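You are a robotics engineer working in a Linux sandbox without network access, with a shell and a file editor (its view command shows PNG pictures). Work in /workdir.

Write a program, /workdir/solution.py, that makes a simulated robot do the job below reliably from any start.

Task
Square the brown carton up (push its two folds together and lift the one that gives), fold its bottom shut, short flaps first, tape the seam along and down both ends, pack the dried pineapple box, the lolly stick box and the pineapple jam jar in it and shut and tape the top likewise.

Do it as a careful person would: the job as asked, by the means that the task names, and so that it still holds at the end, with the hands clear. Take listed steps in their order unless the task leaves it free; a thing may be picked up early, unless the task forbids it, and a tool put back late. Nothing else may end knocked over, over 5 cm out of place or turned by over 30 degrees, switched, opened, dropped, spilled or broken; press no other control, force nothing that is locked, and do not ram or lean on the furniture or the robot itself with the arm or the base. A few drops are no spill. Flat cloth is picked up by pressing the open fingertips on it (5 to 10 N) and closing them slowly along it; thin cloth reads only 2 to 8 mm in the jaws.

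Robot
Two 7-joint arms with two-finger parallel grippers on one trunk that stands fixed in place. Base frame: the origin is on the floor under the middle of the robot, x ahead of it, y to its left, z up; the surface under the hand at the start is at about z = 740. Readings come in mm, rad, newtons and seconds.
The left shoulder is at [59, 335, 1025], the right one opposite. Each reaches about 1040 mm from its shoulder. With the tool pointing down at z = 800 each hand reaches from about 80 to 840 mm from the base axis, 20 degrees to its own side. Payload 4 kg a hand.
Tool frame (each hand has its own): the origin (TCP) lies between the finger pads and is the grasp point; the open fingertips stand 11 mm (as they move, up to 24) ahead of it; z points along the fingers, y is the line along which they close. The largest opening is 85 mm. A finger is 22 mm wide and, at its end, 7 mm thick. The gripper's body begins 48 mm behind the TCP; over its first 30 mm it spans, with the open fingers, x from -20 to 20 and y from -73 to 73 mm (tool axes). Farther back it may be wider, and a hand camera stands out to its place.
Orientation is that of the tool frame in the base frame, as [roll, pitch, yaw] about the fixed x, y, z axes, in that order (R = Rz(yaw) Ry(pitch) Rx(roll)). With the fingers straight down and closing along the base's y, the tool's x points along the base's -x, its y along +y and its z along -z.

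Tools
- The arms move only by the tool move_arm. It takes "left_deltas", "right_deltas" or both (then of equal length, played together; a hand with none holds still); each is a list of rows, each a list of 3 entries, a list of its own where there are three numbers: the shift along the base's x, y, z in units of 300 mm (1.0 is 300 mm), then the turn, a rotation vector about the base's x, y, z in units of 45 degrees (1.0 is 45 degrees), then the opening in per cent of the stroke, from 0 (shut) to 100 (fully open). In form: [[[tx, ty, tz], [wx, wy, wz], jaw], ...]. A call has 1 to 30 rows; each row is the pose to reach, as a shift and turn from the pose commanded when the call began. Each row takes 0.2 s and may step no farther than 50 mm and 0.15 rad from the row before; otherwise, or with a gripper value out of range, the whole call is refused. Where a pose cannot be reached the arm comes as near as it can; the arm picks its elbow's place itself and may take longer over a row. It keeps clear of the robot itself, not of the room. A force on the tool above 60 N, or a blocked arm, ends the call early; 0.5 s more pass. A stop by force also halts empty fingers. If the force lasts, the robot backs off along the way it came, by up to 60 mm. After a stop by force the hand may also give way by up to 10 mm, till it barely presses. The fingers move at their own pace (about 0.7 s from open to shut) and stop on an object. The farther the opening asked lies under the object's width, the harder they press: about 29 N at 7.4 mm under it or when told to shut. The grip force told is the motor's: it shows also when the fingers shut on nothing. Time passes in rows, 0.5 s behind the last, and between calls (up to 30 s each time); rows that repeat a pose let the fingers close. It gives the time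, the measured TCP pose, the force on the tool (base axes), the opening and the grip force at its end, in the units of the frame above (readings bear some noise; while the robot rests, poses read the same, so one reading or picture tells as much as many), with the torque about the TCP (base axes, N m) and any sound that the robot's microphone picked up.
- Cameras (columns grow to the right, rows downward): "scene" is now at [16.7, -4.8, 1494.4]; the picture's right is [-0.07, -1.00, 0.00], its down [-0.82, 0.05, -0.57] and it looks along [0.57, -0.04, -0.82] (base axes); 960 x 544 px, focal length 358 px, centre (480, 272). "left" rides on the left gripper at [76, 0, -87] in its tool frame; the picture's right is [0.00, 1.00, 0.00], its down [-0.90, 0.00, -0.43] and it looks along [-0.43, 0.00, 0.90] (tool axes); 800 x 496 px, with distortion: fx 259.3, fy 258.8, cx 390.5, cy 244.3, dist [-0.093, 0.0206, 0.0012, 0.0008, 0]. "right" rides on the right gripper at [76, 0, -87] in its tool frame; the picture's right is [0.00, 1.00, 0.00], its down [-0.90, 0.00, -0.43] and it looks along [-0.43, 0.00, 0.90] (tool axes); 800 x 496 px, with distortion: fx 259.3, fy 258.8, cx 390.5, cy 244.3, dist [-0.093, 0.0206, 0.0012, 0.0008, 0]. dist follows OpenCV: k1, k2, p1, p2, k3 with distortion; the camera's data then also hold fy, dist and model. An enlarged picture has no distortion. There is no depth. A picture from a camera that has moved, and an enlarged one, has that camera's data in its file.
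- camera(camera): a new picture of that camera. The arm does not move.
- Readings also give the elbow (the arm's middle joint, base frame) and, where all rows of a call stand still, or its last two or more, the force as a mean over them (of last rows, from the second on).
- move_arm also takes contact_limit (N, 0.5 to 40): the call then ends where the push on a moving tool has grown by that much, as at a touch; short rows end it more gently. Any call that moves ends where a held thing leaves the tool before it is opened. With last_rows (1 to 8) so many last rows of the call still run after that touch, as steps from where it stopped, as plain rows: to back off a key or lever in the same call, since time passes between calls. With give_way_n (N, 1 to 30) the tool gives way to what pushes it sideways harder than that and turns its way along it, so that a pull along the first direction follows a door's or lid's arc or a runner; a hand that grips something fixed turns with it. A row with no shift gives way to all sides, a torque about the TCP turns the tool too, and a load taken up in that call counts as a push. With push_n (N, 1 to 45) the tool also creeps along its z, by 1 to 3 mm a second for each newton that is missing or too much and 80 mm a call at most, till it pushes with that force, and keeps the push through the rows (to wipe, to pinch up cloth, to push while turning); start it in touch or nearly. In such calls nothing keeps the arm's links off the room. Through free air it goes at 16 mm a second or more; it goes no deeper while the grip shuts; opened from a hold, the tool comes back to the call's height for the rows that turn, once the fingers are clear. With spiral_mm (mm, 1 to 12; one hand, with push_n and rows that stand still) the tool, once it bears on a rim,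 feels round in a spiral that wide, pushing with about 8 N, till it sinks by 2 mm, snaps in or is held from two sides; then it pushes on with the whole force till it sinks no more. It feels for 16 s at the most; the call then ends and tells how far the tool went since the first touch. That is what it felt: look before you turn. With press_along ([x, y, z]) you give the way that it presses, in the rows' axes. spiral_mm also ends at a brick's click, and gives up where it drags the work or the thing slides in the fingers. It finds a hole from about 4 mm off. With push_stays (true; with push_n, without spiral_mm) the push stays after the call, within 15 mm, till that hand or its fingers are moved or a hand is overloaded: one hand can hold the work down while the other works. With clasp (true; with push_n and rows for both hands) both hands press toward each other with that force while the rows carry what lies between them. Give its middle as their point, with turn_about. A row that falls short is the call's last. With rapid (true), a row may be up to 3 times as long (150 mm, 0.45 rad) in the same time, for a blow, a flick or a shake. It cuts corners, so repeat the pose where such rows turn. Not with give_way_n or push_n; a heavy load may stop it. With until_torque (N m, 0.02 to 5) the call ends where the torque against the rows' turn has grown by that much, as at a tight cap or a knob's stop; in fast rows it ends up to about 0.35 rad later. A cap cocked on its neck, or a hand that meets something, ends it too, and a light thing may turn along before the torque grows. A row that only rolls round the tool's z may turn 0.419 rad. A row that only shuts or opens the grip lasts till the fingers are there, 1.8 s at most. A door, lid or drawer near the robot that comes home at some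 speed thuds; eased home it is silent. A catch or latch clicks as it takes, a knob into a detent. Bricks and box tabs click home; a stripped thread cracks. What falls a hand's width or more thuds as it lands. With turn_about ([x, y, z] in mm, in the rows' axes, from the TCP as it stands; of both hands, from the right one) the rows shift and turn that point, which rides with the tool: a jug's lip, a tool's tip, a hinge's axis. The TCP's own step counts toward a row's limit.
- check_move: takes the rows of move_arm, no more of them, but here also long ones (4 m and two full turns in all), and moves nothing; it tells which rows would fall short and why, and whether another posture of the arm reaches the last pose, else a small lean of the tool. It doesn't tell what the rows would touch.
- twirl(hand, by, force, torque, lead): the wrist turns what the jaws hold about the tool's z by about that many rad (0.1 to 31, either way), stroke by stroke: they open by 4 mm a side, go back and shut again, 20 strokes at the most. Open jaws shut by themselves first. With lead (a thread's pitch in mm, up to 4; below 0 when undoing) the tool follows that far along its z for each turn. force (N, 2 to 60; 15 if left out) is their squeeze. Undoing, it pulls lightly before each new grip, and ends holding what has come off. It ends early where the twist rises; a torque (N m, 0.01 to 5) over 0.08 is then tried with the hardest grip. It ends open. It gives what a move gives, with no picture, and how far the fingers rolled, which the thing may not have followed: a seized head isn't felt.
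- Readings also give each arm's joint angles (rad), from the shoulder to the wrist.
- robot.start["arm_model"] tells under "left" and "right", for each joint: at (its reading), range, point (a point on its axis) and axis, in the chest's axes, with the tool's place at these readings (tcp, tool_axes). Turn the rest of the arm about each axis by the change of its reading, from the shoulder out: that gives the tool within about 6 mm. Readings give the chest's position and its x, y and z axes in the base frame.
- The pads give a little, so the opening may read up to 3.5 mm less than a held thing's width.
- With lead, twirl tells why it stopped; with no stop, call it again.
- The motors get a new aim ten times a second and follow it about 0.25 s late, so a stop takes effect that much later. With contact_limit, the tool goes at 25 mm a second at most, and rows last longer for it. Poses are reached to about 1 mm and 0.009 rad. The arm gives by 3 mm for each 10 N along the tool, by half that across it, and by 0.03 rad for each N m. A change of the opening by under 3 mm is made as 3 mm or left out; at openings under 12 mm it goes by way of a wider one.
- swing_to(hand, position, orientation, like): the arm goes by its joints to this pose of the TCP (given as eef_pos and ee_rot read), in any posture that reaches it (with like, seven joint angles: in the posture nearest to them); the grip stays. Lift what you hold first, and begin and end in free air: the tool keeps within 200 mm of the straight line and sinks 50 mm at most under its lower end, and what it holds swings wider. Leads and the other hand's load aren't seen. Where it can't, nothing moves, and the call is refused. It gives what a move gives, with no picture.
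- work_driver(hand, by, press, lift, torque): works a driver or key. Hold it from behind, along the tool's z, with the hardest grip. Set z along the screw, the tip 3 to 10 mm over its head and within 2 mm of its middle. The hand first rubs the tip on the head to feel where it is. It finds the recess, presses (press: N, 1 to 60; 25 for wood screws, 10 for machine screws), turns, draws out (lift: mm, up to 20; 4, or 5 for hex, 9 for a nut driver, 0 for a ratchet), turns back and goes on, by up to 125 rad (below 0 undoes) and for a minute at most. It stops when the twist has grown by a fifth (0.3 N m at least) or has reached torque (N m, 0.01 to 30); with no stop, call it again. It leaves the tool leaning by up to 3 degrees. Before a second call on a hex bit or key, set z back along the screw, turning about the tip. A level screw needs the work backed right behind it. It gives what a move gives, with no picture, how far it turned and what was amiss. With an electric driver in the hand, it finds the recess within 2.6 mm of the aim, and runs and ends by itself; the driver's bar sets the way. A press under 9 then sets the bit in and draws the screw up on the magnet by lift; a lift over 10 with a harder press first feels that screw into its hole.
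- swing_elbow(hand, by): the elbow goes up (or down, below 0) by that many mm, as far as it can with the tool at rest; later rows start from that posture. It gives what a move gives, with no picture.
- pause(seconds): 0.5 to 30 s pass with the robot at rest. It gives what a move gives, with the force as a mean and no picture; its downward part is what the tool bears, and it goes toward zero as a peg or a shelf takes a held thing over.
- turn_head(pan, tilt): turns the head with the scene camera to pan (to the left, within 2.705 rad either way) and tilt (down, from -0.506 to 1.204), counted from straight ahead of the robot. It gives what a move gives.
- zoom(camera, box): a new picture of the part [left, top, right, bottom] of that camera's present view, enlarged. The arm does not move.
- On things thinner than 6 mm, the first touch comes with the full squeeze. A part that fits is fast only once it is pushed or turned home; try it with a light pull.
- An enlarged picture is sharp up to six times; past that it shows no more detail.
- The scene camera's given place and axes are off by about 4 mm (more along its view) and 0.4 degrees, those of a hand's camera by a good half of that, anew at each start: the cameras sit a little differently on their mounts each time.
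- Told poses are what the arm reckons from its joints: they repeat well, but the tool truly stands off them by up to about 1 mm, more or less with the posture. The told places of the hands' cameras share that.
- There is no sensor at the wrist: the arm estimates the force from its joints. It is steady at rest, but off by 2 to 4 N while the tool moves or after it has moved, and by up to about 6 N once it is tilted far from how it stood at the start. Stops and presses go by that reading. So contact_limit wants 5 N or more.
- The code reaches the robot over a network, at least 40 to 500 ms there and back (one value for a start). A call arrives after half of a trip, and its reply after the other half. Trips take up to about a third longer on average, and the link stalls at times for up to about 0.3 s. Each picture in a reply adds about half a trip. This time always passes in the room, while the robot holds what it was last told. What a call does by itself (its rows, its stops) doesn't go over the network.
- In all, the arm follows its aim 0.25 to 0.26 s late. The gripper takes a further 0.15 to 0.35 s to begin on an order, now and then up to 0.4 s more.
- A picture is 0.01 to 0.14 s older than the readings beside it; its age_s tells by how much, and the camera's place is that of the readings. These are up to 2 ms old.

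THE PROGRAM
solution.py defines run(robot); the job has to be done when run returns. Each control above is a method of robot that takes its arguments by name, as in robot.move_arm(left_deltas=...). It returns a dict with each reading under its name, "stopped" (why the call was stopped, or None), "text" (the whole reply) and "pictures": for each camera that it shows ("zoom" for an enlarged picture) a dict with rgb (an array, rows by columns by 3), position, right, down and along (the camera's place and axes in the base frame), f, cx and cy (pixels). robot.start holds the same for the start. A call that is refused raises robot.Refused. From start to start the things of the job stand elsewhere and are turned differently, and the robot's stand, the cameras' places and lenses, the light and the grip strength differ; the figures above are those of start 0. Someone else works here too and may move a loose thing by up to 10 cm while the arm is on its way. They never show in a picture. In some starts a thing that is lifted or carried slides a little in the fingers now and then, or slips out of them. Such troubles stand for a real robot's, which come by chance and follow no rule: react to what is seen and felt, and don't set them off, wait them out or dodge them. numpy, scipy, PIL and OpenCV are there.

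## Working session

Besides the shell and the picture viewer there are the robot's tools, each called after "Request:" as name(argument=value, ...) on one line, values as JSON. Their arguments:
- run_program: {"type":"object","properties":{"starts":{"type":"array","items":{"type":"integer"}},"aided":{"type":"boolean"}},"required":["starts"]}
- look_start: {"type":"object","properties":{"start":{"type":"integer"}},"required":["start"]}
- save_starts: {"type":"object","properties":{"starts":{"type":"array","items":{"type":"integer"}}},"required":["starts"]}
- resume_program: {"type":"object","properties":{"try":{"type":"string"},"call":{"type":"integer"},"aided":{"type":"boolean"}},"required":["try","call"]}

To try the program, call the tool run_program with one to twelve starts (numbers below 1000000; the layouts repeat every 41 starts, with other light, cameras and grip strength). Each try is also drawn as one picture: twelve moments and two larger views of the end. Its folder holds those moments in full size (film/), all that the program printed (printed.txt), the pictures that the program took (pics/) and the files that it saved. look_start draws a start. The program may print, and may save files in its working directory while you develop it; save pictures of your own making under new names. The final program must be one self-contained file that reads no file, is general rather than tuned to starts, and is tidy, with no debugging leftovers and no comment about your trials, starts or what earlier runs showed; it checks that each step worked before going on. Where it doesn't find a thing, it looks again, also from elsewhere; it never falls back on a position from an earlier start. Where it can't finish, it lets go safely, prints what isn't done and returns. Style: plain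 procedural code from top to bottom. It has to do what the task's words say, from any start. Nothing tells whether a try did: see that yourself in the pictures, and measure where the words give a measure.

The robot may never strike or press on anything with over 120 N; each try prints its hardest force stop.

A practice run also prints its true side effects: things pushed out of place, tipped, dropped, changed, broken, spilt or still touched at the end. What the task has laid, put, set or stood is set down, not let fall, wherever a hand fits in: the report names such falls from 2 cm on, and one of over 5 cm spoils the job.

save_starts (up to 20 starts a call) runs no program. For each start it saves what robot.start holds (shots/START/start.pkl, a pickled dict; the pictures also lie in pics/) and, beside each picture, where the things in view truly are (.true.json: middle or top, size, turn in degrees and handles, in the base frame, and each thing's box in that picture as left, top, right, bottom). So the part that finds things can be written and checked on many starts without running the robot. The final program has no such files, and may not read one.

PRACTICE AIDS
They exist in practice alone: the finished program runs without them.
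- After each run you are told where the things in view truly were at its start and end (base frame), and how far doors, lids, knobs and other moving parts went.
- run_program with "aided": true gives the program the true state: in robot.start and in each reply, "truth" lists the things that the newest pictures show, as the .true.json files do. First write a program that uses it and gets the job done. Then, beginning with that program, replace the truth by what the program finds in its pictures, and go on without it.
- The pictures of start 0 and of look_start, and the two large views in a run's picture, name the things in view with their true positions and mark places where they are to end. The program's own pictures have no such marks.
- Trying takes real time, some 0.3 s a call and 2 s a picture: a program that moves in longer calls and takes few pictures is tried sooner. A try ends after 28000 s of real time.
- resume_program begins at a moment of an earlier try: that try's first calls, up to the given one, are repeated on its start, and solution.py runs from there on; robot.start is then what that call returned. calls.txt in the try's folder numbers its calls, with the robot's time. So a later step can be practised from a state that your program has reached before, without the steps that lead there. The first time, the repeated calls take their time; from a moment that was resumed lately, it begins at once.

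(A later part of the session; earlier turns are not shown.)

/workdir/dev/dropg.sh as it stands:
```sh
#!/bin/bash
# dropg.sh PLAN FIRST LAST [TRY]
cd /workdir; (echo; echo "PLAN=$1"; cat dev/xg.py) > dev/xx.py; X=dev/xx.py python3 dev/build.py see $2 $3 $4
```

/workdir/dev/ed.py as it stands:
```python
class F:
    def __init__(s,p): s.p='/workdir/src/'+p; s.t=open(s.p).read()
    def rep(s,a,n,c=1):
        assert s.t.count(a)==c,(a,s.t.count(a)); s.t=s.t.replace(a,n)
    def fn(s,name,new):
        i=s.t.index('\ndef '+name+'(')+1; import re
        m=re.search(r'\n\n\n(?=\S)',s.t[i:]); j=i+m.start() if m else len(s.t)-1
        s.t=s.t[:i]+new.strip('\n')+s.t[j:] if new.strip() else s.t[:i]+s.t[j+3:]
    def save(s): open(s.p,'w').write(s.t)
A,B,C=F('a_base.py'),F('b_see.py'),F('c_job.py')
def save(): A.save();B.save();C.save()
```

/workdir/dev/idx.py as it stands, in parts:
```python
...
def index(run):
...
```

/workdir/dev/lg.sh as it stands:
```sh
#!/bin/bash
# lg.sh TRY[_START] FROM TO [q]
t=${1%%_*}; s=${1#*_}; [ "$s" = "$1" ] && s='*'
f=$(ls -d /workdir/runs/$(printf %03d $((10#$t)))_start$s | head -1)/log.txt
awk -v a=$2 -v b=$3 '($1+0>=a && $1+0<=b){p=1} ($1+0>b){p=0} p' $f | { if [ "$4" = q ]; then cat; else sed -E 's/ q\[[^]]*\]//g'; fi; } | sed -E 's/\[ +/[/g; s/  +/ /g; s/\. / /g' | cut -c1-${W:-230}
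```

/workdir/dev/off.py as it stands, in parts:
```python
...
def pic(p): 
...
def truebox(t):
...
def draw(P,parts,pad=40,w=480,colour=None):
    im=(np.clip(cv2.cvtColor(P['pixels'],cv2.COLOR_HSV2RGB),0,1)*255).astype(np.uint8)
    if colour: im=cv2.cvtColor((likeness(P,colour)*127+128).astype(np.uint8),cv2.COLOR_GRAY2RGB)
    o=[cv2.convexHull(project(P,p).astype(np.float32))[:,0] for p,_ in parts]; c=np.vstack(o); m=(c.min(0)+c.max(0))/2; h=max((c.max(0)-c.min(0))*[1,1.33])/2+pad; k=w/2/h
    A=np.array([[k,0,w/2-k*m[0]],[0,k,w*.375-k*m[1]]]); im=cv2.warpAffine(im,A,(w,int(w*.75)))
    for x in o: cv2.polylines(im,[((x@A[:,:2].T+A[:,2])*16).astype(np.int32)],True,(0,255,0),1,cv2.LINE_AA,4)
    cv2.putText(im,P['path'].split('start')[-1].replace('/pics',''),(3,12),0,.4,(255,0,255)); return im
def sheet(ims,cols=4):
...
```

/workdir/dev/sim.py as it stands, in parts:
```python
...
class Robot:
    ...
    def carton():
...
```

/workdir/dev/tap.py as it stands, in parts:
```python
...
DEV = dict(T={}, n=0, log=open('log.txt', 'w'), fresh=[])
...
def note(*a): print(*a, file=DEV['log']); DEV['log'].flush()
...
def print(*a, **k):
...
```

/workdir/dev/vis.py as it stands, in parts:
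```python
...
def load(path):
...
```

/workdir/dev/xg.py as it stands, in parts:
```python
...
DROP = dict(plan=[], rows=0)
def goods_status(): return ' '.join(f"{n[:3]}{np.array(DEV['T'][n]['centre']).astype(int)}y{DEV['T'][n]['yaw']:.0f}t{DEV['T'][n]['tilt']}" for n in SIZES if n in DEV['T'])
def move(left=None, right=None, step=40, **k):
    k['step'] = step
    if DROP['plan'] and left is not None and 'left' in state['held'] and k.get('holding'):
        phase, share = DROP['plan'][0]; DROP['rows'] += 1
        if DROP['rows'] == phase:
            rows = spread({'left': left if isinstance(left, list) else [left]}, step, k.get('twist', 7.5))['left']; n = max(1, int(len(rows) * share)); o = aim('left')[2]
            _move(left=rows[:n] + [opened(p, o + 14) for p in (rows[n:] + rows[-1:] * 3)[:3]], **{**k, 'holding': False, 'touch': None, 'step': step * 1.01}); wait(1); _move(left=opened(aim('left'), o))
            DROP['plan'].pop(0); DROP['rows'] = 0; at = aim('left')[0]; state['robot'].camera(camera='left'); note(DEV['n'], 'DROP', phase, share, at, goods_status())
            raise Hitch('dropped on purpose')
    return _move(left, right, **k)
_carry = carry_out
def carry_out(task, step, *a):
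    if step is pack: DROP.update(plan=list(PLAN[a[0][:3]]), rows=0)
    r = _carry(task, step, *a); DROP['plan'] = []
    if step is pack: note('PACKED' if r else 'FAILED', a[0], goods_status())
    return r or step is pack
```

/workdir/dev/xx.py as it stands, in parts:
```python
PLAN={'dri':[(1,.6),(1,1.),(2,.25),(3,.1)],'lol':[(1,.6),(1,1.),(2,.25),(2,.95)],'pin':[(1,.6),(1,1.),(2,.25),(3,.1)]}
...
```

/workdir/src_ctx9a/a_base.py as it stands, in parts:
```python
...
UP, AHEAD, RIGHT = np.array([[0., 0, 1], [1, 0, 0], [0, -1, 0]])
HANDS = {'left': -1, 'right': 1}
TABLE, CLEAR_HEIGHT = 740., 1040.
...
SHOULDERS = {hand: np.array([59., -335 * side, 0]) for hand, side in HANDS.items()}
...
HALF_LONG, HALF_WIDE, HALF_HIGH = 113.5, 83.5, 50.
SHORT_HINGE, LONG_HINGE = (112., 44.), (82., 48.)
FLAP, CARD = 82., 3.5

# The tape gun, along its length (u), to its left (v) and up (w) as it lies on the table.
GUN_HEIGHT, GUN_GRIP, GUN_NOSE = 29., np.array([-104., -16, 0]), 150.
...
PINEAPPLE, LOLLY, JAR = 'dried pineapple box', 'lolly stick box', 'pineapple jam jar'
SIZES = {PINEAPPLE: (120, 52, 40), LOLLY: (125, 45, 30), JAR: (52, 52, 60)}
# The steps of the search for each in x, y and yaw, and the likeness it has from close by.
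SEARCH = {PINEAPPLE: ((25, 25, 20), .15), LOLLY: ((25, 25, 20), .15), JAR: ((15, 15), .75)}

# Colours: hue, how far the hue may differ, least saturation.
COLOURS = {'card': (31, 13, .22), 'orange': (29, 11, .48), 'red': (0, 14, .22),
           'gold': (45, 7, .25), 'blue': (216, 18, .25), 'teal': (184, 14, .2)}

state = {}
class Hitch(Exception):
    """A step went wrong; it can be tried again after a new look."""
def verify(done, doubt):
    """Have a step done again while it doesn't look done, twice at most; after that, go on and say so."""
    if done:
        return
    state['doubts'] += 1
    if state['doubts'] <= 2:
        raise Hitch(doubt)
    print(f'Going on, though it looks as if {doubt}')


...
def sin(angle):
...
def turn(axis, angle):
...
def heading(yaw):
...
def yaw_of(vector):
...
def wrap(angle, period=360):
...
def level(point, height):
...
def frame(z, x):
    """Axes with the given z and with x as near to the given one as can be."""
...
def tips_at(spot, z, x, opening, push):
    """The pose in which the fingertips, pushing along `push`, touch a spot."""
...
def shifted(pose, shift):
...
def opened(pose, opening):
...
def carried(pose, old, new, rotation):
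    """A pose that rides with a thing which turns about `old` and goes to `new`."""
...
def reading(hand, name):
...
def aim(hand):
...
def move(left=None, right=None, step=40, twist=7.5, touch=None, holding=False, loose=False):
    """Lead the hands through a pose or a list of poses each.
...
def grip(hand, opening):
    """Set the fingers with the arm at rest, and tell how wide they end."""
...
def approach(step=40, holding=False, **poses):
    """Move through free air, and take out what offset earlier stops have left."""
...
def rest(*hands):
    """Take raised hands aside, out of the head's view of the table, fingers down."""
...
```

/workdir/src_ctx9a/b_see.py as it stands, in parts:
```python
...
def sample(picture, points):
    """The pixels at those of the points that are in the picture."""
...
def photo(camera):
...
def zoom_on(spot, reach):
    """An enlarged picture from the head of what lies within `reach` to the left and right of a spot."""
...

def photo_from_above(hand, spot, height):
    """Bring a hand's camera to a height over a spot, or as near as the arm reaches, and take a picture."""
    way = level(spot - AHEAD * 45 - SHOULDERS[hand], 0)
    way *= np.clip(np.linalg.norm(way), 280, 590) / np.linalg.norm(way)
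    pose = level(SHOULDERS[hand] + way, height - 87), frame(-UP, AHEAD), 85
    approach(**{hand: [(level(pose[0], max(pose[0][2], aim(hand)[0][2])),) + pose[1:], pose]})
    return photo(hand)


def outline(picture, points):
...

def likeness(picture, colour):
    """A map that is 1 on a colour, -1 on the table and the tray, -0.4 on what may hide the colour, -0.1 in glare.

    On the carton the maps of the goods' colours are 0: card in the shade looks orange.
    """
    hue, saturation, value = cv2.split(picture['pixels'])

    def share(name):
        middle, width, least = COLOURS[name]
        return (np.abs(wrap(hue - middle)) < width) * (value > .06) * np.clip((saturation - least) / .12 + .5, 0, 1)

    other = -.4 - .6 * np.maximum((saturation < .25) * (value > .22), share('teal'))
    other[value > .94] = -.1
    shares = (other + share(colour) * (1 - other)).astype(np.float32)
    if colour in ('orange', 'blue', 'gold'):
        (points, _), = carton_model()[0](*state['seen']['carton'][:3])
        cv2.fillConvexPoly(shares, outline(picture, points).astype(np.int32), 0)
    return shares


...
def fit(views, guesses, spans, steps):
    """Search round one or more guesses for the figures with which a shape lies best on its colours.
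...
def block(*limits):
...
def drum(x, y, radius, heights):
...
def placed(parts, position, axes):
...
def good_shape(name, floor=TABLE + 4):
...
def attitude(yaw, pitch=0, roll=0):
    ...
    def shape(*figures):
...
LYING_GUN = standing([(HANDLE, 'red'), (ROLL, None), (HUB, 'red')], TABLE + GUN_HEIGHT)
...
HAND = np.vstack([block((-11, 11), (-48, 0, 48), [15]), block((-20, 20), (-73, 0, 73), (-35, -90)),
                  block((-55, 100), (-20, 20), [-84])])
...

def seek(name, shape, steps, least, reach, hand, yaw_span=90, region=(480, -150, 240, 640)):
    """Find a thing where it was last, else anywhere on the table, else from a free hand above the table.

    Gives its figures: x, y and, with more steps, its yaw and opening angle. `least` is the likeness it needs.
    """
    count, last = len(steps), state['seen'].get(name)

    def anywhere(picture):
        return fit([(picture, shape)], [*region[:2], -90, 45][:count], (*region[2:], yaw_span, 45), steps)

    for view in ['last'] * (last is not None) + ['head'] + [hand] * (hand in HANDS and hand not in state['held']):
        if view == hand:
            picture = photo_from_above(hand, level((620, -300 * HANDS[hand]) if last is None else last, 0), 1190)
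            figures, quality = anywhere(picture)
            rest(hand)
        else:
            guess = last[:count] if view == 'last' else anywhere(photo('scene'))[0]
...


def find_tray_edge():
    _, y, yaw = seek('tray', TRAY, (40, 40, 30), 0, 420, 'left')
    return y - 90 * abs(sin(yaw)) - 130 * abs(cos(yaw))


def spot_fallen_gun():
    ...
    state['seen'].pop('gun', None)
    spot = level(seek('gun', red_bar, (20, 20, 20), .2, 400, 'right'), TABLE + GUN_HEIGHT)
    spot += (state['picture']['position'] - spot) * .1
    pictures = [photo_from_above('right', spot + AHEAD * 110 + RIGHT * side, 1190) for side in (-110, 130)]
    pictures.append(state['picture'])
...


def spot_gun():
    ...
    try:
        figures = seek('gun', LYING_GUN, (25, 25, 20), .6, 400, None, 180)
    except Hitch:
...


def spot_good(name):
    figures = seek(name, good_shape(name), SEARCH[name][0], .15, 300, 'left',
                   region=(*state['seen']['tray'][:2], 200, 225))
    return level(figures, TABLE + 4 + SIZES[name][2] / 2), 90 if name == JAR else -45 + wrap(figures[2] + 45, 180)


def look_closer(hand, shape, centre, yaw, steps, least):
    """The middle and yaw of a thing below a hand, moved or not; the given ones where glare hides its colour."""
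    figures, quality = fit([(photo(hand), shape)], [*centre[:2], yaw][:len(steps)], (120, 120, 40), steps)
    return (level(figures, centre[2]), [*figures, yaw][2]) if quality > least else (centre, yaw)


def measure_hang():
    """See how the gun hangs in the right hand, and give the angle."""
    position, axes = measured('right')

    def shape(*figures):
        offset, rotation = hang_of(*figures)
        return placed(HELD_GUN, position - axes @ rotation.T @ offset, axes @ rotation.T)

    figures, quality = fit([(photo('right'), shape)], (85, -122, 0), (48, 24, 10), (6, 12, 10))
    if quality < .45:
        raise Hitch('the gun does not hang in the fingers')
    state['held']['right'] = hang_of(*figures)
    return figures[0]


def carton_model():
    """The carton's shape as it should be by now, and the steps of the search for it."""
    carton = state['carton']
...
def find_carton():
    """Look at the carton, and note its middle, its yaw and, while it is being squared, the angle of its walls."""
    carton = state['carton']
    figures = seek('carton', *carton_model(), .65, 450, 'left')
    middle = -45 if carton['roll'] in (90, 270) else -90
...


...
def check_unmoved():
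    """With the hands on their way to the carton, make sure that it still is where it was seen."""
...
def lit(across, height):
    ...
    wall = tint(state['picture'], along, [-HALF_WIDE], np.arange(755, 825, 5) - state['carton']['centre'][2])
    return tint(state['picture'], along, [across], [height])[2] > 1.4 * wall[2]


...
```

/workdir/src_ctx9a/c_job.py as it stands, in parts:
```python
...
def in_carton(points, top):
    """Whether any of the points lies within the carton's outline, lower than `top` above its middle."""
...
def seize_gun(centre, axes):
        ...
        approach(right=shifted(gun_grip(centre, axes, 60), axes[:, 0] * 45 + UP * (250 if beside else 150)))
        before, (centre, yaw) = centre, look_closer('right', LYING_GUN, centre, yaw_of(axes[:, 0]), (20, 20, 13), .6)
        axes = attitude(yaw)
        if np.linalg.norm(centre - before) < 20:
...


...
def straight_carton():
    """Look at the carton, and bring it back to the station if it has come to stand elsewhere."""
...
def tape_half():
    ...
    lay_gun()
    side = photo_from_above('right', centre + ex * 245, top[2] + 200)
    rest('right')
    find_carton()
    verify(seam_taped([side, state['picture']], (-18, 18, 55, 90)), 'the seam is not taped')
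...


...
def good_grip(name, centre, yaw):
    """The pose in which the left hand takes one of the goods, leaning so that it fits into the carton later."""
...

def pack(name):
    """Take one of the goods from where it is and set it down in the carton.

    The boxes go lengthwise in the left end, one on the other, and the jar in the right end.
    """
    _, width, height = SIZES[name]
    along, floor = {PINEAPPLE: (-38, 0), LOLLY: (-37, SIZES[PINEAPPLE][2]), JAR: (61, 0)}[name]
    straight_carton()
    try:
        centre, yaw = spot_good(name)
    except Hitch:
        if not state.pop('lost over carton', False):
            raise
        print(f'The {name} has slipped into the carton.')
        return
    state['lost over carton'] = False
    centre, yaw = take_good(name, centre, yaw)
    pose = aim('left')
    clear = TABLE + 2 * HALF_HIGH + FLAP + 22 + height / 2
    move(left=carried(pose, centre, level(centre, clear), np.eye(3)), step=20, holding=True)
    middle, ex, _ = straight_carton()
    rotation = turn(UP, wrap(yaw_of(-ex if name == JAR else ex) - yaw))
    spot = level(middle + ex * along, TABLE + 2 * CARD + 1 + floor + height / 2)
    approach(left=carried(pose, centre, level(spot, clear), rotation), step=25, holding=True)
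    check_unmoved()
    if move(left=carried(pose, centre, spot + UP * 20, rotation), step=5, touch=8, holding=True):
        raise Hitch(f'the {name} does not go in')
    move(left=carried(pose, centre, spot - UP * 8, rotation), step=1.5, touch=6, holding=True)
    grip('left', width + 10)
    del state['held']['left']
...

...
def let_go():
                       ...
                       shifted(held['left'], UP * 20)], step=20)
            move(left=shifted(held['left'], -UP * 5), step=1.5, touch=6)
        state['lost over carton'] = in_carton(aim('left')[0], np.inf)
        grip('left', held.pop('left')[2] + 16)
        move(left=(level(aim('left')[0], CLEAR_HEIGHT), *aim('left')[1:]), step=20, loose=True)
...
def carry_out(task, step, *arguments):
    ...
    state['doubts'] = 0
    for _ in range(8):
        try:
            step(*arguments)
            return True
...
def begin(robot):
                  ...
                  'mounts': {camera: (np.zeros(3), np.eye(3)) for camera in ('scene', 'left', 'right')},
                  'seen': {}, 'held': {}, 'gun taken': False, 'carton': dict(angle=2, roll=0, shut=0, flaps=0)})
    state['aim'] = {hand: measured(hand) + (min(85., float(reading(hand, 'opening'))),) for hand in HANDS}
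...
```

View /tmp/m.png

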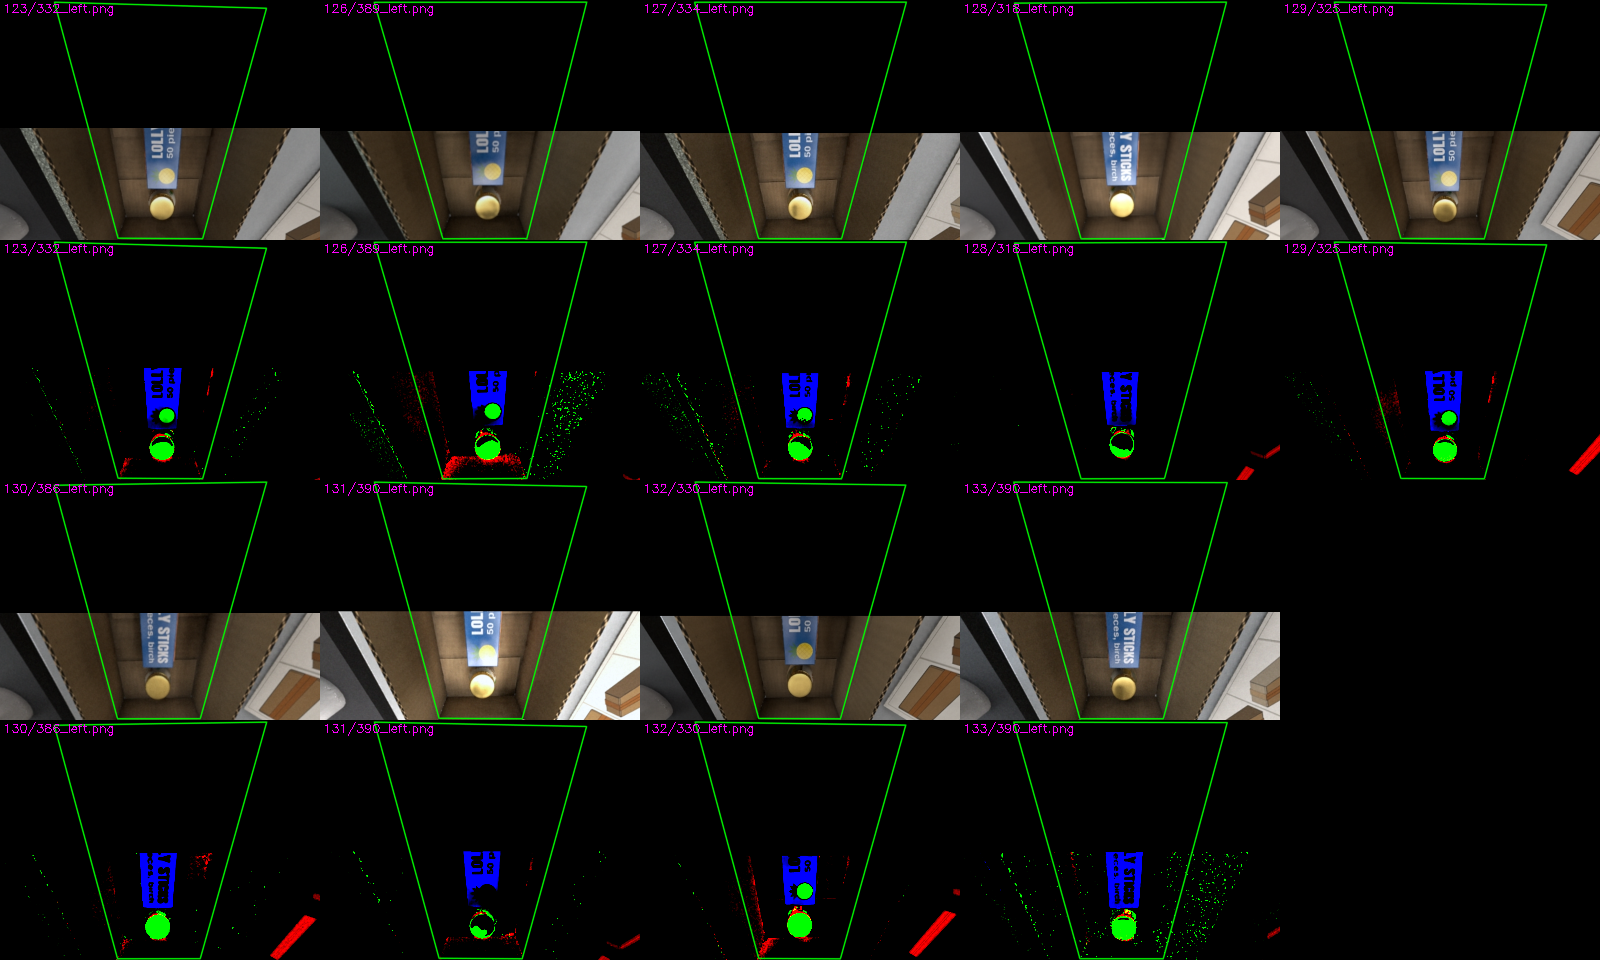

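```bash
cd /workdir && cat > /tmp/t8.py <<'E'
exec(open('/workdir/dev/off.py').read())
import glob
def pix(P,pts):
    m=np.zeros(P['pixels'].shape[:2],np.uint8); cv2.fillConvexPoly(m,outline(P,pts).astype(np.int32),1); return P['pixels'][m>0]
for s in (123,124,126,127,128,129,130,131,132,133):
    I=index(f'063_start{s}'); o=[]
    # moved things
    prev={}
    for p,t in I:
        for n in (PINEAPPLE,LOLLY,JAR,'teal goods tray','carton leaflet'):
            g=t['all'].get(n)
            if g:
                c=np.array(g['centre'])
                if n in prev and np.linalg.norm(c-prev[n])>8 and c[2]<780 and c[1]>-60 and prev[n][1]>-60: o.append(f"MOVED {n} {t['n']} {prev[n]}->{c}")
                prev[n]=c
    L=[(p,t) for p,t in I if t['where'][0].startswith(('spot_good','take_good'))][:6]
    for p,t in L:
        g=t['all'][PINEAPPLE]
        if g['centre'][1]>-60 and 'scene' not in p:
            P=pic(p); x=pix(P,good_shape(PINEAPPLE)(*g['centre'][:2],g['yaw'])[0][0]); x=x[np.abs(wrap(x[:,0]-29))<11]; o.append(f"P{p[-8:-4]}{np.percentile(x[:,1],[25,50])*100}")
    p,t=[(p,t) for p,t in I if t['where'][-1].startswith('pack') and p.endswith('left.png')][0]; P=pic(p); g=t['all'][PINEAPPLE]; c=truebox(t)[0]
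    x=pix(P,good_shape(PINEAPPLE,748)(*g['centre'][:2],g['yaw'])[0][0]); x=x[np.abs(wrap(x[:,0]-29))<11]; o.append(f"in{np.percentile(x[:,1],[25,50])*100}")
    for sg in (-1,1):
        x=pix(P,c+block((sg*45,sg*76),(-100,100),(-40,))); o.append(f"card{np.percentile(x[:,1],[50,95])*100}")
    print(s,*o)
E
python3 /tmp/t8.py; W=170 dev/lg.sh 063_124 352 356
```

```text
123 Pzoom[71.5 83.6] Pleft[60.1 76.1] in[66.6 76.9] card[39.7 41.9] card[43.8 47.5]
352 t754 move_ take_good:1235 C[428.5 -199.5 790 ] y90 t90 p88 bb90 fb90 lb90 rb90 |l [513 193 789] F[-3 0 0] o51.5/19
353 t757 move_ pack:1260 C[428.5 -199.5 790 ] y90 t90 p88 bb90 fb90 lb90 rb90 |l [513 194 990] F[-1 0 -3] o51.5/19
354 FIT pack find_carton [430.7 -199.5 -89.8] q0.84 err[2.2 0 0.2]
355 t760 move_ pack:1264 C[428.5 -199.5 790 ] y90 t90 p88 bb90 fb90 lb90 rb90 |l [470 -42 990] F[-2 -1 -1] o45.1/0 heard: thud stopped in row 11 (left hand): the held thi
!! 355 While trying to pack the pineapple jam jar: stopped in row 11 (left hand): the held thing left the tool
356 t761 move_ let_go:1302 C[428.5 -199.5 790 ] y90 t90 p88 bb90 fb90 lb90 rb90 |l [469 -43 990] F[-2 0 -1] o64.0/0Traceback (most recent call last):
  File "/tmp/t8.py", line 16, in <module>
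    L=[(p,t) for p,t in I if t['where'][0].startswith(('spot_good','take_good'))][:6]
                             ~~~~~~~~~~^^^
IndexError: list index out of range
```

```bash
cd /workdir && sed -i "s/if t\['where'\]\[0\].startswith/if (t['where']+[''])[0].startswith/; s/if t\['where'\]\[-1\].startswith/if (['']+t['where'])[-1].startswith/" /tmp/t8.py && python3 /tmp/t8.py
```

```text
123 Pzoom[71.5 83.6] Pleft[60.1 76.1] in[66.6 76.9] card[39.7 41.9] card[43.8 47.5]
124 MOVED pineapple jam jar 360 [513. 188. 974.]->[324. -54. 770.] Pzoom[58.8 73.3] Pleft[41.4 53.4] in[62.  73.9] card[37.8 39.2] card[41.7 44.6]
126 Pzoom[64.1 77.5] Pleft[58.5 74. ] in[70.1 83.5] card[40.8 43.1] card[44.3 50.5]
127 Pzoom[59.8 76. ] Pleft[48.1 64. ] in[66.9 77.4] card[40.  42.4] card[44.8 49.7]
128 Pzoom[56.5 73.5] Pleft[29.  46.3] in[61.4 73.6] card[38.1 39.6] card[40.7 42.4]
129 Pzoom[68.3 74.9] Pleft[57.4 70.9] in[62.  74.1] card[39.8 42. ] card[43.6 47.5]
130 Pzoom[51.  77.9] Pleft[58.3 76.6] in[58.5 70.9] card[40.2 42.5] card[46.7 51.8]
131 Pzoom[61.9 75.5] Pleft[55.6 68.6] in[58.7 71.8] card[37.5 39.5] card[42.9 48.2]
132 Pzoom[67.4 81.6] Pleft[66.3 84.2] in[67.4 75.8] card[41.  43.5] card[46.5 51.2]
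133 Pzoom[57.6 77. ] Pleft[32.2 58.1] in[66.1 76.6] card[39.7 43.4] card[42.  45.8]
```

```bash
cd /workdir && cat > /tmp/e1.py <<'E'
exec(open('/workdir/dev/ed.py').read())
A.rep("'gold': (45, 7, .25)","'gold': (51, 13, .2)")
A.rep("""SIZES = {PINEAPPLE: (120, 52, 40), LOLLY: (125, 45, 30), JAR: (52, 52, 60)}
""","""SIZES = {PINEAPPLE: (120, 52, 40), LOLLY: (125, 45, 30), JAR: (52, 52, 60)}
# Their middles in the carton, along it and over its floor: the boxes lie one on the other.
PLACES = {PINEAPPLE: (-38, 20), LOLLY: (-37, 55), JAR: (66, 30)}
""")
A.rep("FLAP, CARD = 82., 3.5\n","FLAP, CARD = 82., 3.5\nFLOOR = TABLE + 2 * CARD + 1\n")
B.fn('photo_from_above','''
def photo_from_above(spot, height=1190):
    """Take a picture with a free hand from a height over a spot, or from as near there as the arm reaches."""
    hand = min(HANDS, key=lambda hand: (hand in state['held'], np.linalg.norm(spot - RIGHT * 100 - SHOULDERS[hand])))
    way = level(spot - AHEAD * 45 - SHOULDERS[hand], 0)
    way *= np.clip(np.linalg.norm(way), 280, 590) / np.linalg.norm(way)
    pose = level(SHOULDERS[hand] + way, height - 87), frame(-UP, AHEAD), 85
    approach(**{hand: [(level(pose[0], max(pose[0][2], aim(hand)[0][2])),) + pose[1:], pose]})
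    picture = photo(hand)
    rest(hand)
    return picture
'''.replace("spot - RIGHT * 100 - SHOULDERS[hand]","spot - SHOULDERS[hand]"))
B.fn('likeness','''
def likeness(picture, colour):
    """A map that is 1 on a colour, -1 on the table and the tray, -0.4 on what may hide the colour, -0.1 in glare."""
    hue, saturation, value = cv2.split(picture['pixels'])

    def share(name):
        middle, width, least = COLOURS[name]
        return (np.abs(wrap(hue - middle)) < width) * (value > .06) * np.clip((saturation - least) / .12 + .5, 0, 1)

    other = -.4 - .6 * np.maximum((saturation < .25) * (value > .22), share('teal'))
    other[value > .94] = -.1
    if colour == 'orange':
        # Card in the shade looks nearly orange, so on the carton more saturation is asked for.
        (points, _), = carton_model()[0](*state['seen']['carton'][:3])
        saturation -= cv2.fillConvexPoly(np.zeros_like(value), outline(picture, points).astype(np.int32), .15)
    return (other + share(colour) * (1 - other)).astype(np.float32)
''')
B.fn('good_shape','''
def good_shape(name):
    """The shape of a box, or of the jar's lid, as a function of its x, y, yaw, z and tilt; at first, on the tray."""
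    half = np.array(SIZES[name]) / 2

    def box(x, y, yaw, z=TABLE + 4 + half[2], tilt=0):
        parts = [(block(*np.outer(half, [-1, 1])), 'orange' if name == PINEAPPLE else 'blue')]
        return placed(parts, np.array([x, y, z]), attitude(yaw, tilt))

    def lid(x, y, yaw=0, z=TABLE + 4 + 2 * half[2], tilt=0):
        parts = [(drum(0, 0, 21.5, (-6.5 * sin(tilt), 6.5 * sin(tilt))), 'gold')]
        return placed(parts, np.array([x, y, z]), attitude(yaw, tilt))

    return lid if name == JAR else box
''')
B.rep("def seek(name, shape, steps, least, reach, hand, yaw_span=90, region=(480, -150, 240, 640)):",
      "def seek(name, shape, steps, least, reach, yaw_span=90, region=(480, -150, 240, 640), views=('head', 'hand')):")
B.rep("""    for view in ['last'] * (last is not None) + ['head'] + [hand] * (hand in HANDS and hand not in state['held']):
        if view == hand:
            picture = photo_from_above(hand, level((620, -300 * HANDS[hand]) if last is None else last, 0), 1190)
            figures, quality = anywhere(picture)
            rest(hand)
""","""    for view in ('last',) * (last is not None) + views:
        if view == 'hand':
            picture = photo_from_above(level((620, region[1]) if last is None else last, 0) + AHEAD * 80)
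            figures, quality = anywhere(picture)
""")
B.rep("(40, 40, 30), 0, 420, 'left')","(40, 40, 30), 0, 420)")
B.rep("(20, 20, 20), .2, 400, 'right')","(20, 20, 20), .2, 400, region=(480, -380, 240, 420))")
B.rep("photo_from_above('right', spot + AHEAD * 110 + RIGHT * side, 1190)","photo_from_above(spot + AHEAD * 110 + RIGHT * side)")
B.rep("(25, 25, 20), .6, 400, None, 180)","(25, 25, 20), .6, 400, 180, views=('head',))")
B.rep("*carton_model(), .65, 450, 'left')","*carton_model(), .65, 450)")
B.rep("> 1.4 * wall[2]","> 1.23 * wall[2]")
B.fn('spot_good','''
def spot_good(name):
    """The middle and yaw of one of the goods on the tray."""
    figures = seek(name, good_shape(name), SEARCH[name][0], .15, 300, region=(*state['seen']['tray'][:2], 200, 225))
    return level(figures, TABLE + 4 + SIZES[name][2] / 2), 90 if name == JAR else -45 + wrap(figures[2] + 45, 180)


def spot_fallen_good(name):
    """Search the table and the carton for one of the goods, and look at it from two sides.

    Gives its middle, yaw and tilt. For a jar on its side, the lid stands for the middle.
    """
    shape, middle, height = good_shape(name), np.array([470, 70, TABLE]), SIZES[name][2]
    pictures = [zoom_on(middle, 650), photo_from_above(state['carton']['centre'] + AHEAD * 30),
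                photo_from_above(middle + AHEAD * 200)]
    x, y, yaw, z = fit([(picture, shape) for picture in pictures], (*middle[:2], 0, 795),
                       (260, 480, 0 if name == JAR else 60, 30), (24, 24, 60, 30))[0]
    pictures = [photo_from_above(np.array([x + 40, y + side, 0])) for side in (-65, 65)]
    guesses = [(x, y, yaw, z, tilt) for tilt in ((0, 90) if name == JAR else (0,))]
    (x, y, yaw, z, tilt), quality = fit([(picture, shape) for picture in pictures], guesses,
                                        (24, 24, 80, 30, 0), (12, 12, 26, 15, 10))
    if quality < .15:
        raise Hitch(f'the {name} is not to be found')
    if name != JAR:
        return np.array([x, y, max(z, TABLE + height / 2)]), -45 + wrap(yaw + 45, 180), abs(tilt)
    if abs(tilt) < 45:
        return np.array([x, y, max(z, TABLE + height) - height / 2]), 90, 0
    return np.array([x, y, max(z - 4, TABLE + 20)]), 45 + wrap(yaw - 45, 180), 90
''')
C.rep("""    side = photo_from_above('right', centre + ex * 245, top[2] + 200)
    rest('right')
""","""    side = photo_from_above(centre + ex * 245, top[2] + 200)
""")
C.fn('take_good','''
def in_line(centre):
    """How far a spot lies along and across the carton from its middle."""
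    return ((centre - state['carton']['centre']) @ turn(UP, state['carton']['yaw']))[:2]


def grip_inside(name, centre):
    """For taking a thing in the carton, where the hand only fits along the middle line.

    Gives the thing's middle and yaw and the hand's pose once the thing is on that line,
    and the pose rolled to one side in which the fingers reach round it.
    """
    ex, (along, across) = heading(state['carton']['yaw']), in_line(centre)
    centre, yaw = centre - np.cross(UP, ex) * across, yaw_of(-ex if name == JAR and along > 0 else ex)
    pose = good_grip(name, centre if name == JAR else centre - ex * max(along + 23, 0), yaw)
    pivot = pose[0] - pose[1][:, 2] * 57
    return centre, yaw, pose, carried(opened(pose, 80), pivot, pivot, turn(ex, np.clip(across * .7, -14, 14)))


def crowded(pose):
    return in_carton(pose[0] + HAND @ pose[1].T, SHORT_HINGE[1] + FLAP)


def shove_carton(spot):
    """Push the open carton away from a spot, with a finger on the inside of a flap."""
    ex, (along, across) = heading(state['carton']['yaw']), in_line(spot)
    beside = abs(across) - HALF_WIDE > abs(along) - HALF_LONG
    way = np.cross(ex, UP) * np.sign(across) * (HALF_WIDE + 65) if beside else ex * (HALF_LONG + 80)
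    pose = tips_at(state['carton']['centre'] + UP * 95, -UP, AHEAD, 0, -UP)
    approach(right=[shifted(pose, UP * 150), pose])
    move(right=[shifted(pose, way), shifted(pose, way * .8), shifted(pose, way * .8 + UP * 150)], step=12)
    rest('right')
    find_carton()


def reach_for(name):
    """Bring the left hand over one of the goods on the tray, following it if it is moved; gives its middle and yaw."""
    centre, yaw = spot_good(name)
    for _ in range(3):
        pose = good_grip(name, centre, yaw)
        if crowded(pose):
            raise Hitch(f'the {name} lies too close to the carton')
        approach(left=[shifted(pose, UP * 200), shifted(pose, UP * 130)])
        before, (centre, yaw) = centre, look_closer('left', good_shape(name), centre, yaw, *SEARCH[name])
        if np.linalg.norm(centre - before) < 15:
            break
    return centre, yaw


def take_good(name, centre, yaw, tilt):
    """Shut the left hand on one of the goods; gives its middle and yaw, and the hand's pose to these."""
    _, width, height = SIZES[name]
    pose = reach = good_grip(name, centre, yaw)
    if in_carton(centre, np.inf):
        centre, yaw, pose, reach = grip_inside(name, centre)
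    elif crowded(pose):
        shove_carton(centre)
    if state['attempt']:
        approach(left=shifted(reach, UP * 200))
    if move(left=[shifted(reach, UP * 55), reach], step=8, touch=10) and aim('left')[0][2] > reach[0][2] + 6:
        raise Hitch(f'the fingers met something on their way down to the {name}')
    reach = aim('left')
    # A box that has fallen on its side is narrower. A jar on its side lies to one side of its lid.
    tries = [(0, width), (0, height)] if name != JAR else [(26, width), (-26, width)] if tilt else [(0, width)]
    for offset, size in tries:
        shift = heading(yaw) * offset
        if offset:
            grip('left', reach[2])
            move(left=shifted(reach, shift), step=6)
        if abs(grip('left', size - 4) - size) < 4 and reading('left', 'grip_force') > 4:
            return centre + shift, yaw, (pose[0] + shift, pose[1], size - 4)
    raise Hitch(f'the {name} is not between the fingers')


def may_stay(name, centre, yaw, tilt):
    """Whether a thing that has slipped into the carton lies under its rim, but not so that the hand can take it."""
    length, _, height = SIZES[name]
    along, across = in_line(centre)
    if name == JAR:
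        awkward, top = tilt > 0, centre[2] + height / 2
    else:
        awkward = along > 7 or abs(wrap(yaw + 90, 180)) > 25 or centre[2] < FLOOR + PLACES[name][1] - 18
        top = centre[2] + height / 2 + length / 2 * sin(tilt)
    return (awkward or abs(across) > 30 or state['attempt'] > 2) and top < TABLE + 2 * HALF_HIGH
''')
C.fn('pack','''
def pack(name):
    """Take one of the goods from where it is and set it down at its place in the carton."""
    _, width, height = SIZES[name]
    straight_carton()
    centre, yaw, tilt = spot_fallen_good(name) if state['attempt'] else (*reach_for(name), 0)
    if in_carton(centre, np.inf) and may_stay(name, centre, yaw, tilt):
        print(f'The {name} stays as it has slipped into the carton.')
        return
    centre, yaw, pose = take_good(name, centre, yaw, tilt)
    home, home_yaw = state['homes'].setdefault(name, (centre, yaw))
    state['held']['left'] = carried(pose, centre, home, turn(UP, home_yaw - yaw))
    above = level(centre, TABLE + 2 * HALF_HIGH + FLAP + 22 + height / 2)
    move(left=carried(pose, centre, above, np.eye(3)), step=20, holding=True)
    middle, ex, _ = straight_carton()
    spot = level(middle + ex * PLACES[name][0], FLOOR + PLACES[name][1])
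    angle = yaw_of(-ex if name == JAR else ex) - yaw
    way = [(above + level(spot - above, 0) * t, turn(UP, angle * t)) for t in (.5, 1)]
    approach(left=[carried(pose, centre, *stage) for stage in way], step=25, holding=True)
    check_unmoved()
    pose = carried(pose, centre, spot, turn(UP, angle))
    if move(left=shifted(pose, UP * 20), step=5, touch=8, holding=True):
        raise Hitch(f'the {name} does not go in')
    move(left=shifted(pose, -UP * (PLACES[name][1] - 5)), step=1.5, touch=6, holding=True)
    grip('left', width + 10)
    del state['held']['left']
    move(left=shifted(aim('left'), UP * 190), step=20)
    rest('left')
''')
C.rep("""            move(left=shifted(held['left'], -UP * 5), step=1.5, touch=6)
        state['lost over carton'] = in_carton(aim('left')[0], np.inf)
""","""            move(left=shifted(held['left'], -UP * 15), step=1.5, touch=6)
""")
C.rep("""    for _ in range(8):
        try:
            step(*arguments)""","""    for attempt in range(8):
        state['attempt'] = attempt
        try:
            step(*arguments)""")
C.rep("'seen': {}, 'held': {}, 'gun taken': False, 'carton'","'seen': {}, 'held': {}, 'homes': {}, 'gun taken': False,\n                  'carton'")
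save()
E
python3 /tmp/e1.py && python3 dev/build.py final && cat > /tmp/t9.py <<'E'
exec(open('/workdir/dev/off.py').read())
import time
# normal goods fits with the new colours, and the lying jar from the old pictures
for s in (123,124,126,127,128,129,130,131,132,133):
    I=index(f'063_start{s}'); o=[]; seen=set()
    for p,t in I:
        w=(t['where']+[''])[0]
        if w.startswith(('spot_good','take_good')) and 'scene' not in p:
            c,y,a=truebox(t); state['carton']=dict(roll=270,shut=1,flaps=90,angle=90); state['seen']={'carton':np.array([c[0],c[1],y,90])}
            n=next((n for n in SIZES if t['all'][n]['centre'][1]>-50),None)
            if n is None or (n,p[-8:]) in seen: continue
            seen.add((n,p[-8:])); g=t['all'][n]; st=SEARCH[n][0]; tr=np.array([*g['centre'][:2],g['yaw']])[:len(st)]
            f,q=fit([(pic(p),good_shape(n))],tr+[9,-8,5][:len(st)],(120,120,40),st); o.append(f"{n[:1]}{p[-8]}{np.linalg.norm((f-tr)[:2]):.0f}/{q:.2f}")
    print(s,*o)
E
python3 /tmp/t9.py; ls /tmp/*.py | tr '\n' ' '; grep -l "spot_fallen_gun\|fallen_gun" /tmp/*.py
```

```text
123 dz9/0.67 dl3/0.61 lz8/0.53 ll2/0.62 pz11/0.96 pl0/0.38
124 dz12/0.57 dl2/0.18 lz13/0.57 ll3/0.29 pz12/0.97 pl7/-0.06
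126 dz8/0.61 dl1/0.62 lz10/0.66 ll2/0.56 pz5/0.99 pl222/-0.29
127 dz6/0.60 dl1/0.44 lz7/0.63 ll1/0.61 pz4/0.98 pl7/-0.01
128 dz5/0.54 dl5/0.07 lz4/0.58 ll5/0.36 pz4/0.99 pl10/-0.04
129 dz4/0.68 dl1/0.58 lz4/0.63 ll1/0.68 pz3/0.99 pl190/-0.40
130 dz2/0.52 dl3/0.68 lz2/0.61 ll2/0.57 pz4/0.99 pl1/0.05
131 dz4/0.61 dl2/0.64 lz4/0.63 ll1/0.57 pz5/0.97 pl119/-0.29
132 dz3/0.60 dl3/0.67 lz2/0.63 ll3/0.62 pz5/0.99 pl9/0.29
133 dz4/0.58 dl2/0.48 lz4/0.54 ll2/0.59 pz5/1.00 pl12/0.06
/tmp/a.py /tmp/b.py /tmp/c.py /tmp/d.py /tmp/e.py /tmp/e1.py /tmp/f.py /tmp/g.py /tmp/h.py /tmp/i.py /tmp/j.py /tmp/k.py /tmp/t.py /tmp/t1.py /tmp/t2.py /tmp/t3.py /tmp/t4.py /tmp/t5.py /tmp/t6.py /tmp/t7.py /tmp/t8.py /tmp/t9.py /tmp/xx.py /tmp/t3.py
/tmp/t4.py
/tmp/t5.py
```

```bash
cd /workdir && cat > /tmp/t10.py <<'E'
exec(open('/workdir/dev/off.py').read())
ims=[]
for s in (123,124,126,127,128,129,130,131,132,133):
    I=index(f'063_start{s}')
    p,t=[(p,t) for p,t in I if (t['where']+[''])[0].startswith('take_good')][-1]; g=t['all'][JAR]; P=pic(p); c=np.array(g['centre'])
    ims.append(draw(P,[(c+block((-1,1),(-1,1),(29,30)),0)],w=300,pad=P['f']*50/np.linalg.norm(P['position']-c)))
    x=sample(P,c+drum(0,0,12,[30])); print(s,np.median(x,axis=0)*[1,100,100], P['position']-c)
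sheet(ims,5)
E
python3 /tmp/t10.py; grep -h "FIT take_good look_closer" runs/063_start1*/log.txt | awk 'NR%3==0' | cut -c1-100 | head -4
```

```text
123 [65.  20.1 95.8] [ -0.5 112.2 202.1]
124 [204.5   6.9 103.4] [  5.3 105.6 201.3]
126 [81.1 11.3 93.4] [ -0.6 110.5 201.3]
127 [218.5   9.4 104.3] [ -3.3 105.4 201.4]
128 [238.7   0.5 100. ] [  3.8 106.8 200.9]
129 [61.8 10.5 86.6] [  2.3 111.5 201.2]
130 [62.2 11.4 94.8] [  1.  105.5 200.8]
131 [215.3   4.3 101.3] [  1.7 108.7 200.9]
132 [65.6 22.8 94.1] [ -6.6 103.  200.3]
133 [ 23.9   5.3 102. ] [  0.6 112.5 201.8]
275 FIT take_good look_closer [487.6 -69.9] q0.00 err[55.6 95.1]
349 FIT take_good look_closer [392.5 314.4] q-1.00 err[-115.5  126.4]
329 FIT take_good look_closer [624.4 295.6] q-1.00 err[120.4 131.6]
275 FIT take_good look_closer [458.  214.1] q-0.14 err[-1.   2.1]
```

View /tmp/m.png

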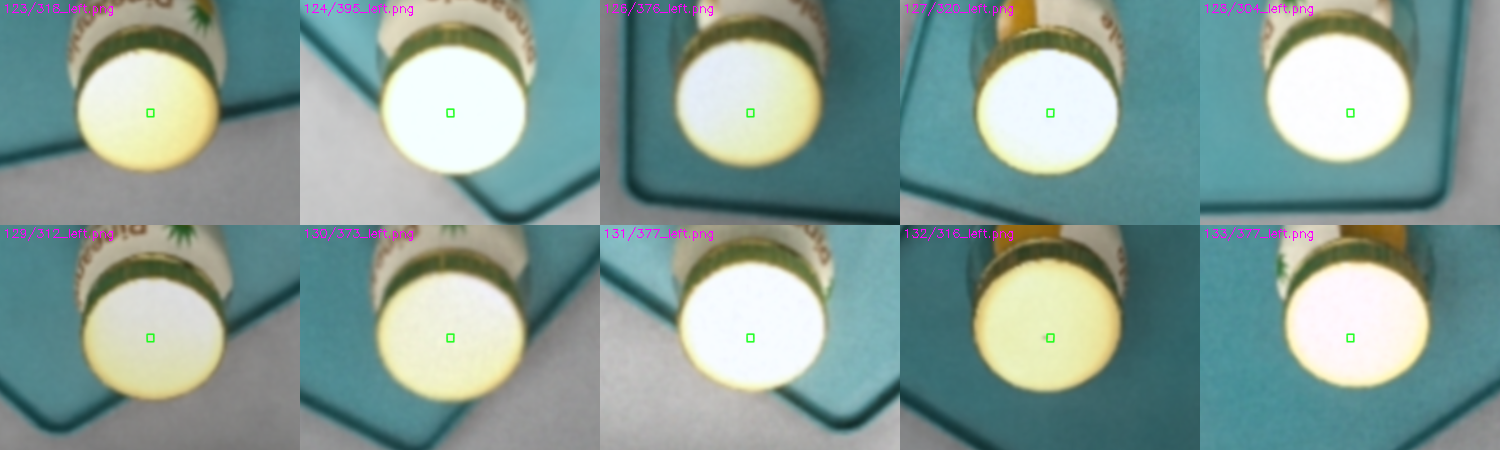

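```bash
cd /workdir && cat > /tmp/t11.py <<'E'
exec(open('/workdir/dev/off.py').read())
import glob,pickle,json
im=np.full((700,700,3),255,np.uint8); cv2.line(im,(350,0),(350,700),(0,0,0)); cv2.line(im,(0,350),(700,350),(0,0,0))
for r in (.5,1): cv2.circle(im,(350,350),int(r*250),(200,200,200))
def add(P,c):
    pts=c+drum(0,0,12,[30]); x=sample(P,pts)
    if len(x)<24: return
    h,s,v=np.median(x,axis=0); d=P['position']-c-UP*30; d=d[:2]/d[2]
    col=(0,170,0) if 38<h<64 and s>.24 else (255,0,0) if v>.8 else (120,120,255)
    cv2.circle(im,(int(350-d[1]*250),int(350-d[0]*250)),3,col,-1)
for d in sorted(glob.glob('/workdir/runs/06[23]_*')):
    done=set()
    for p,t in index(d.split('/')[-1]):
        g=t['all'].get(JAR)
        if not g or g['tilt']>5 or g['centre'][2]>780 or not p.endswith(('left.png','right.png')): continue
        j=json.load(open(p[:-4]+'.json')); key=tuple((np.array(j['position'])/30).round())
        if key in done: continue
        done.add(key); add(pic(p),np.array(g['centre']))
for s in range(44):
    for cam in ('left','scene'):
        f=glob.glob(f'/workdir/shots/{s}/pics/*_{cam}.png')[0]; T=json.load(open(f[:-4]+'.true.json')); T=T if isinstance(T,list) else T.get('things',T)
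        g=[t for t in T if t['name']==JAR]
        if g: add(pic(f),np.array(g[0].get('centre',g[0].get('middle'))))
Image.fromarray(im).save('/tmp/m.png')
E
python3 /tmp/t11.py
```

```text
(no output)
```

View /tmp/m.png

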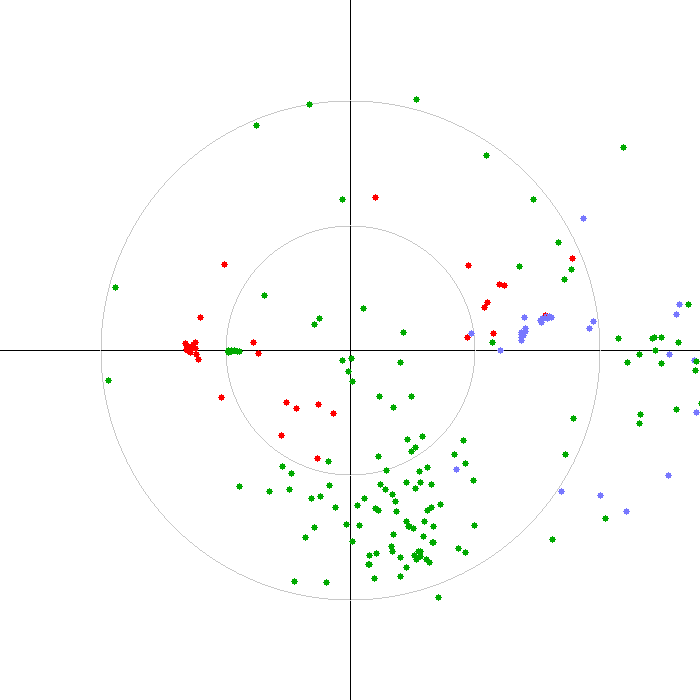

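```bash
cd /workdir && cat > /tmp/e2.py <<'E'
exec(open('/workdir/dev/ed.py').read())
B.fn('spot_fallen_good','''
def spot_fallen_good(name):
    """Search the table, the carton and the space behind it for one of the goods, and look at it from three sides.

    Gives its middle, yaw and tilt. For a jar on its side, the lid stands for the middle.
    """
    shape, middle, height = good_shape(name), np.array([470, 70, 785]), SIZES[name][2]

    def search(pictures, x, y, z, spans, steps):
        guesses = [(x, y, 0, z, tilt) for tilt in ((0, 90) if name == JAR else (0,))]
        return fit([(picture, shape) for picture in pictures], guesses, spans, steps)

    pictures = [zoom_on(middle, 650)] + [photo_from_above(state['carton']['centre'] + AHEAD * x) for x in (30, 200)]
    finds = [search([picture], *middle, (260, 480, 60, 0, 0), (24, 24, 60, 2, 2)) for picture in pictures]
    spot = level(max(finds, key=lambda find: find[1])[0], middle[2])
    # The lid mirrors the lamps into a camera on its left.
    pictures = [zoom_on(spot, 300)] + [photo_from_above(spot + AHEAD * x + RIGHT * 30) for x in (-30, 100)]
    (x, y, yaw, z, tilt), quality = search(pictures, *spot[:2], 815, (48, 48, 80, 60, 0), (16, 16, 26, 20, 10))
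    if quality < -.1:
        raise Hitch(f'the {name} is not to be found')
    if name != JAR:
        return np.array([x, y, max(z, TABLE + height / 2)]), -45 + wrap(yaw + 45, 180), abs(tilt)
    if abs(tilt) < 45:
        return np.array([x, y, max(z, TABLE + height) - height / 2]), 90, 0
    return np.array([x, y, max(z - 4, TABLE + 20)]), 45 + wrap(yaw - 45, 180), 90
''')
B.fn('look_closer','''
def look_closer(picture, shape, centre, yaw, steps, least):
    """The middle and yaw of a thing in a new picture, moved or not; the given ones where glare hides its colour."""
    figures, quality = fit([(picture, shape)], [*centre[:2], yaw][:len(steps)], (120, 120, 40), steps)
    return (level(figures, centre[2]), [*figures, yaw][2]) if quality > least else (centre, yaw)
''')
C.rep("""        before, (centre, yaw) = centre, look_closer('right', LYING_GUN, centre, yaw_of(axes[:, 0]), (20, 20, 13), .6)
""","""        before = centre
        centre, yaw = look_closer(photo('right'), LYING_GUN, centre, yaw_of(axes[:, 0]), (20, 20, 13), .6)
""")
C.rep("""        before, (centre, yaw) = centre, look_closer('left', good_shape(name), centre, yaw, *SEARCH[name])
""","""        before, picture = centre, zoom_on(centre, 300) if name == JAR else photo('left')
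        centre, yaw = look_closer(picture, good_shape(name), centre, yaw, *SEARCH[name])
""")
C.rep("""    return (awkward or abs(across) > 30 or state['attempt'] > 2) and top""","""    state['doubts'] += 1
    return (awkward or abs(across) > 30 or state['doubts'] > 2) and top""")
save()
E
python3 /tmp/e2.py; python3 - <<'E'
s=open('/workdir/dev/xg.py').read()
s=s.replace("DROP['plan'].pop(0); DROP['rows'] = 0;","DROP['plan'].pop(0); DROP['rows'] = 0; state['doubts'] = 0;")
s=s.replace("r = _carry(task, step, *a); DROP['plan'] = []","r = _carry(task, step, *a); DROP['plan'] = []")
s+='''
def spot_fallen_good(name, _f=spot_fallen_good):
    r = _f(name); note(DEV['n'], 'SPOT', r[0], round(r[1]), round(r[2]), 'true', *[x for x in goods_status().replace('[ ', '[').split(name[:3])[1:]][:1]); return r
'''
s=s.replace("PLAN[a[0][:3]]","random.Random(int(state['robot'].start['left_eef_pos'][0]*10)).choice(PLAN[a[0][:3]])")
open('/workdir/dev/xg.py','w').write(s)
E
dev/dropg.sh "{'dri':[[(2,.55),(3,.1),(3,.4)],[(2,.62),(3,.0),(3,.6)]],'lol':[[(2,.5),(3,.2),(3,.1)],[(2,.62),(2,.95),(3,.3)]],'pin':[[(1,.4),(2,.3),(2,.5),(3,.6)],[(1,1),(2,.45),(3,.7),(2,.8)]]}" 0 12
```

```text
(no output)
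```

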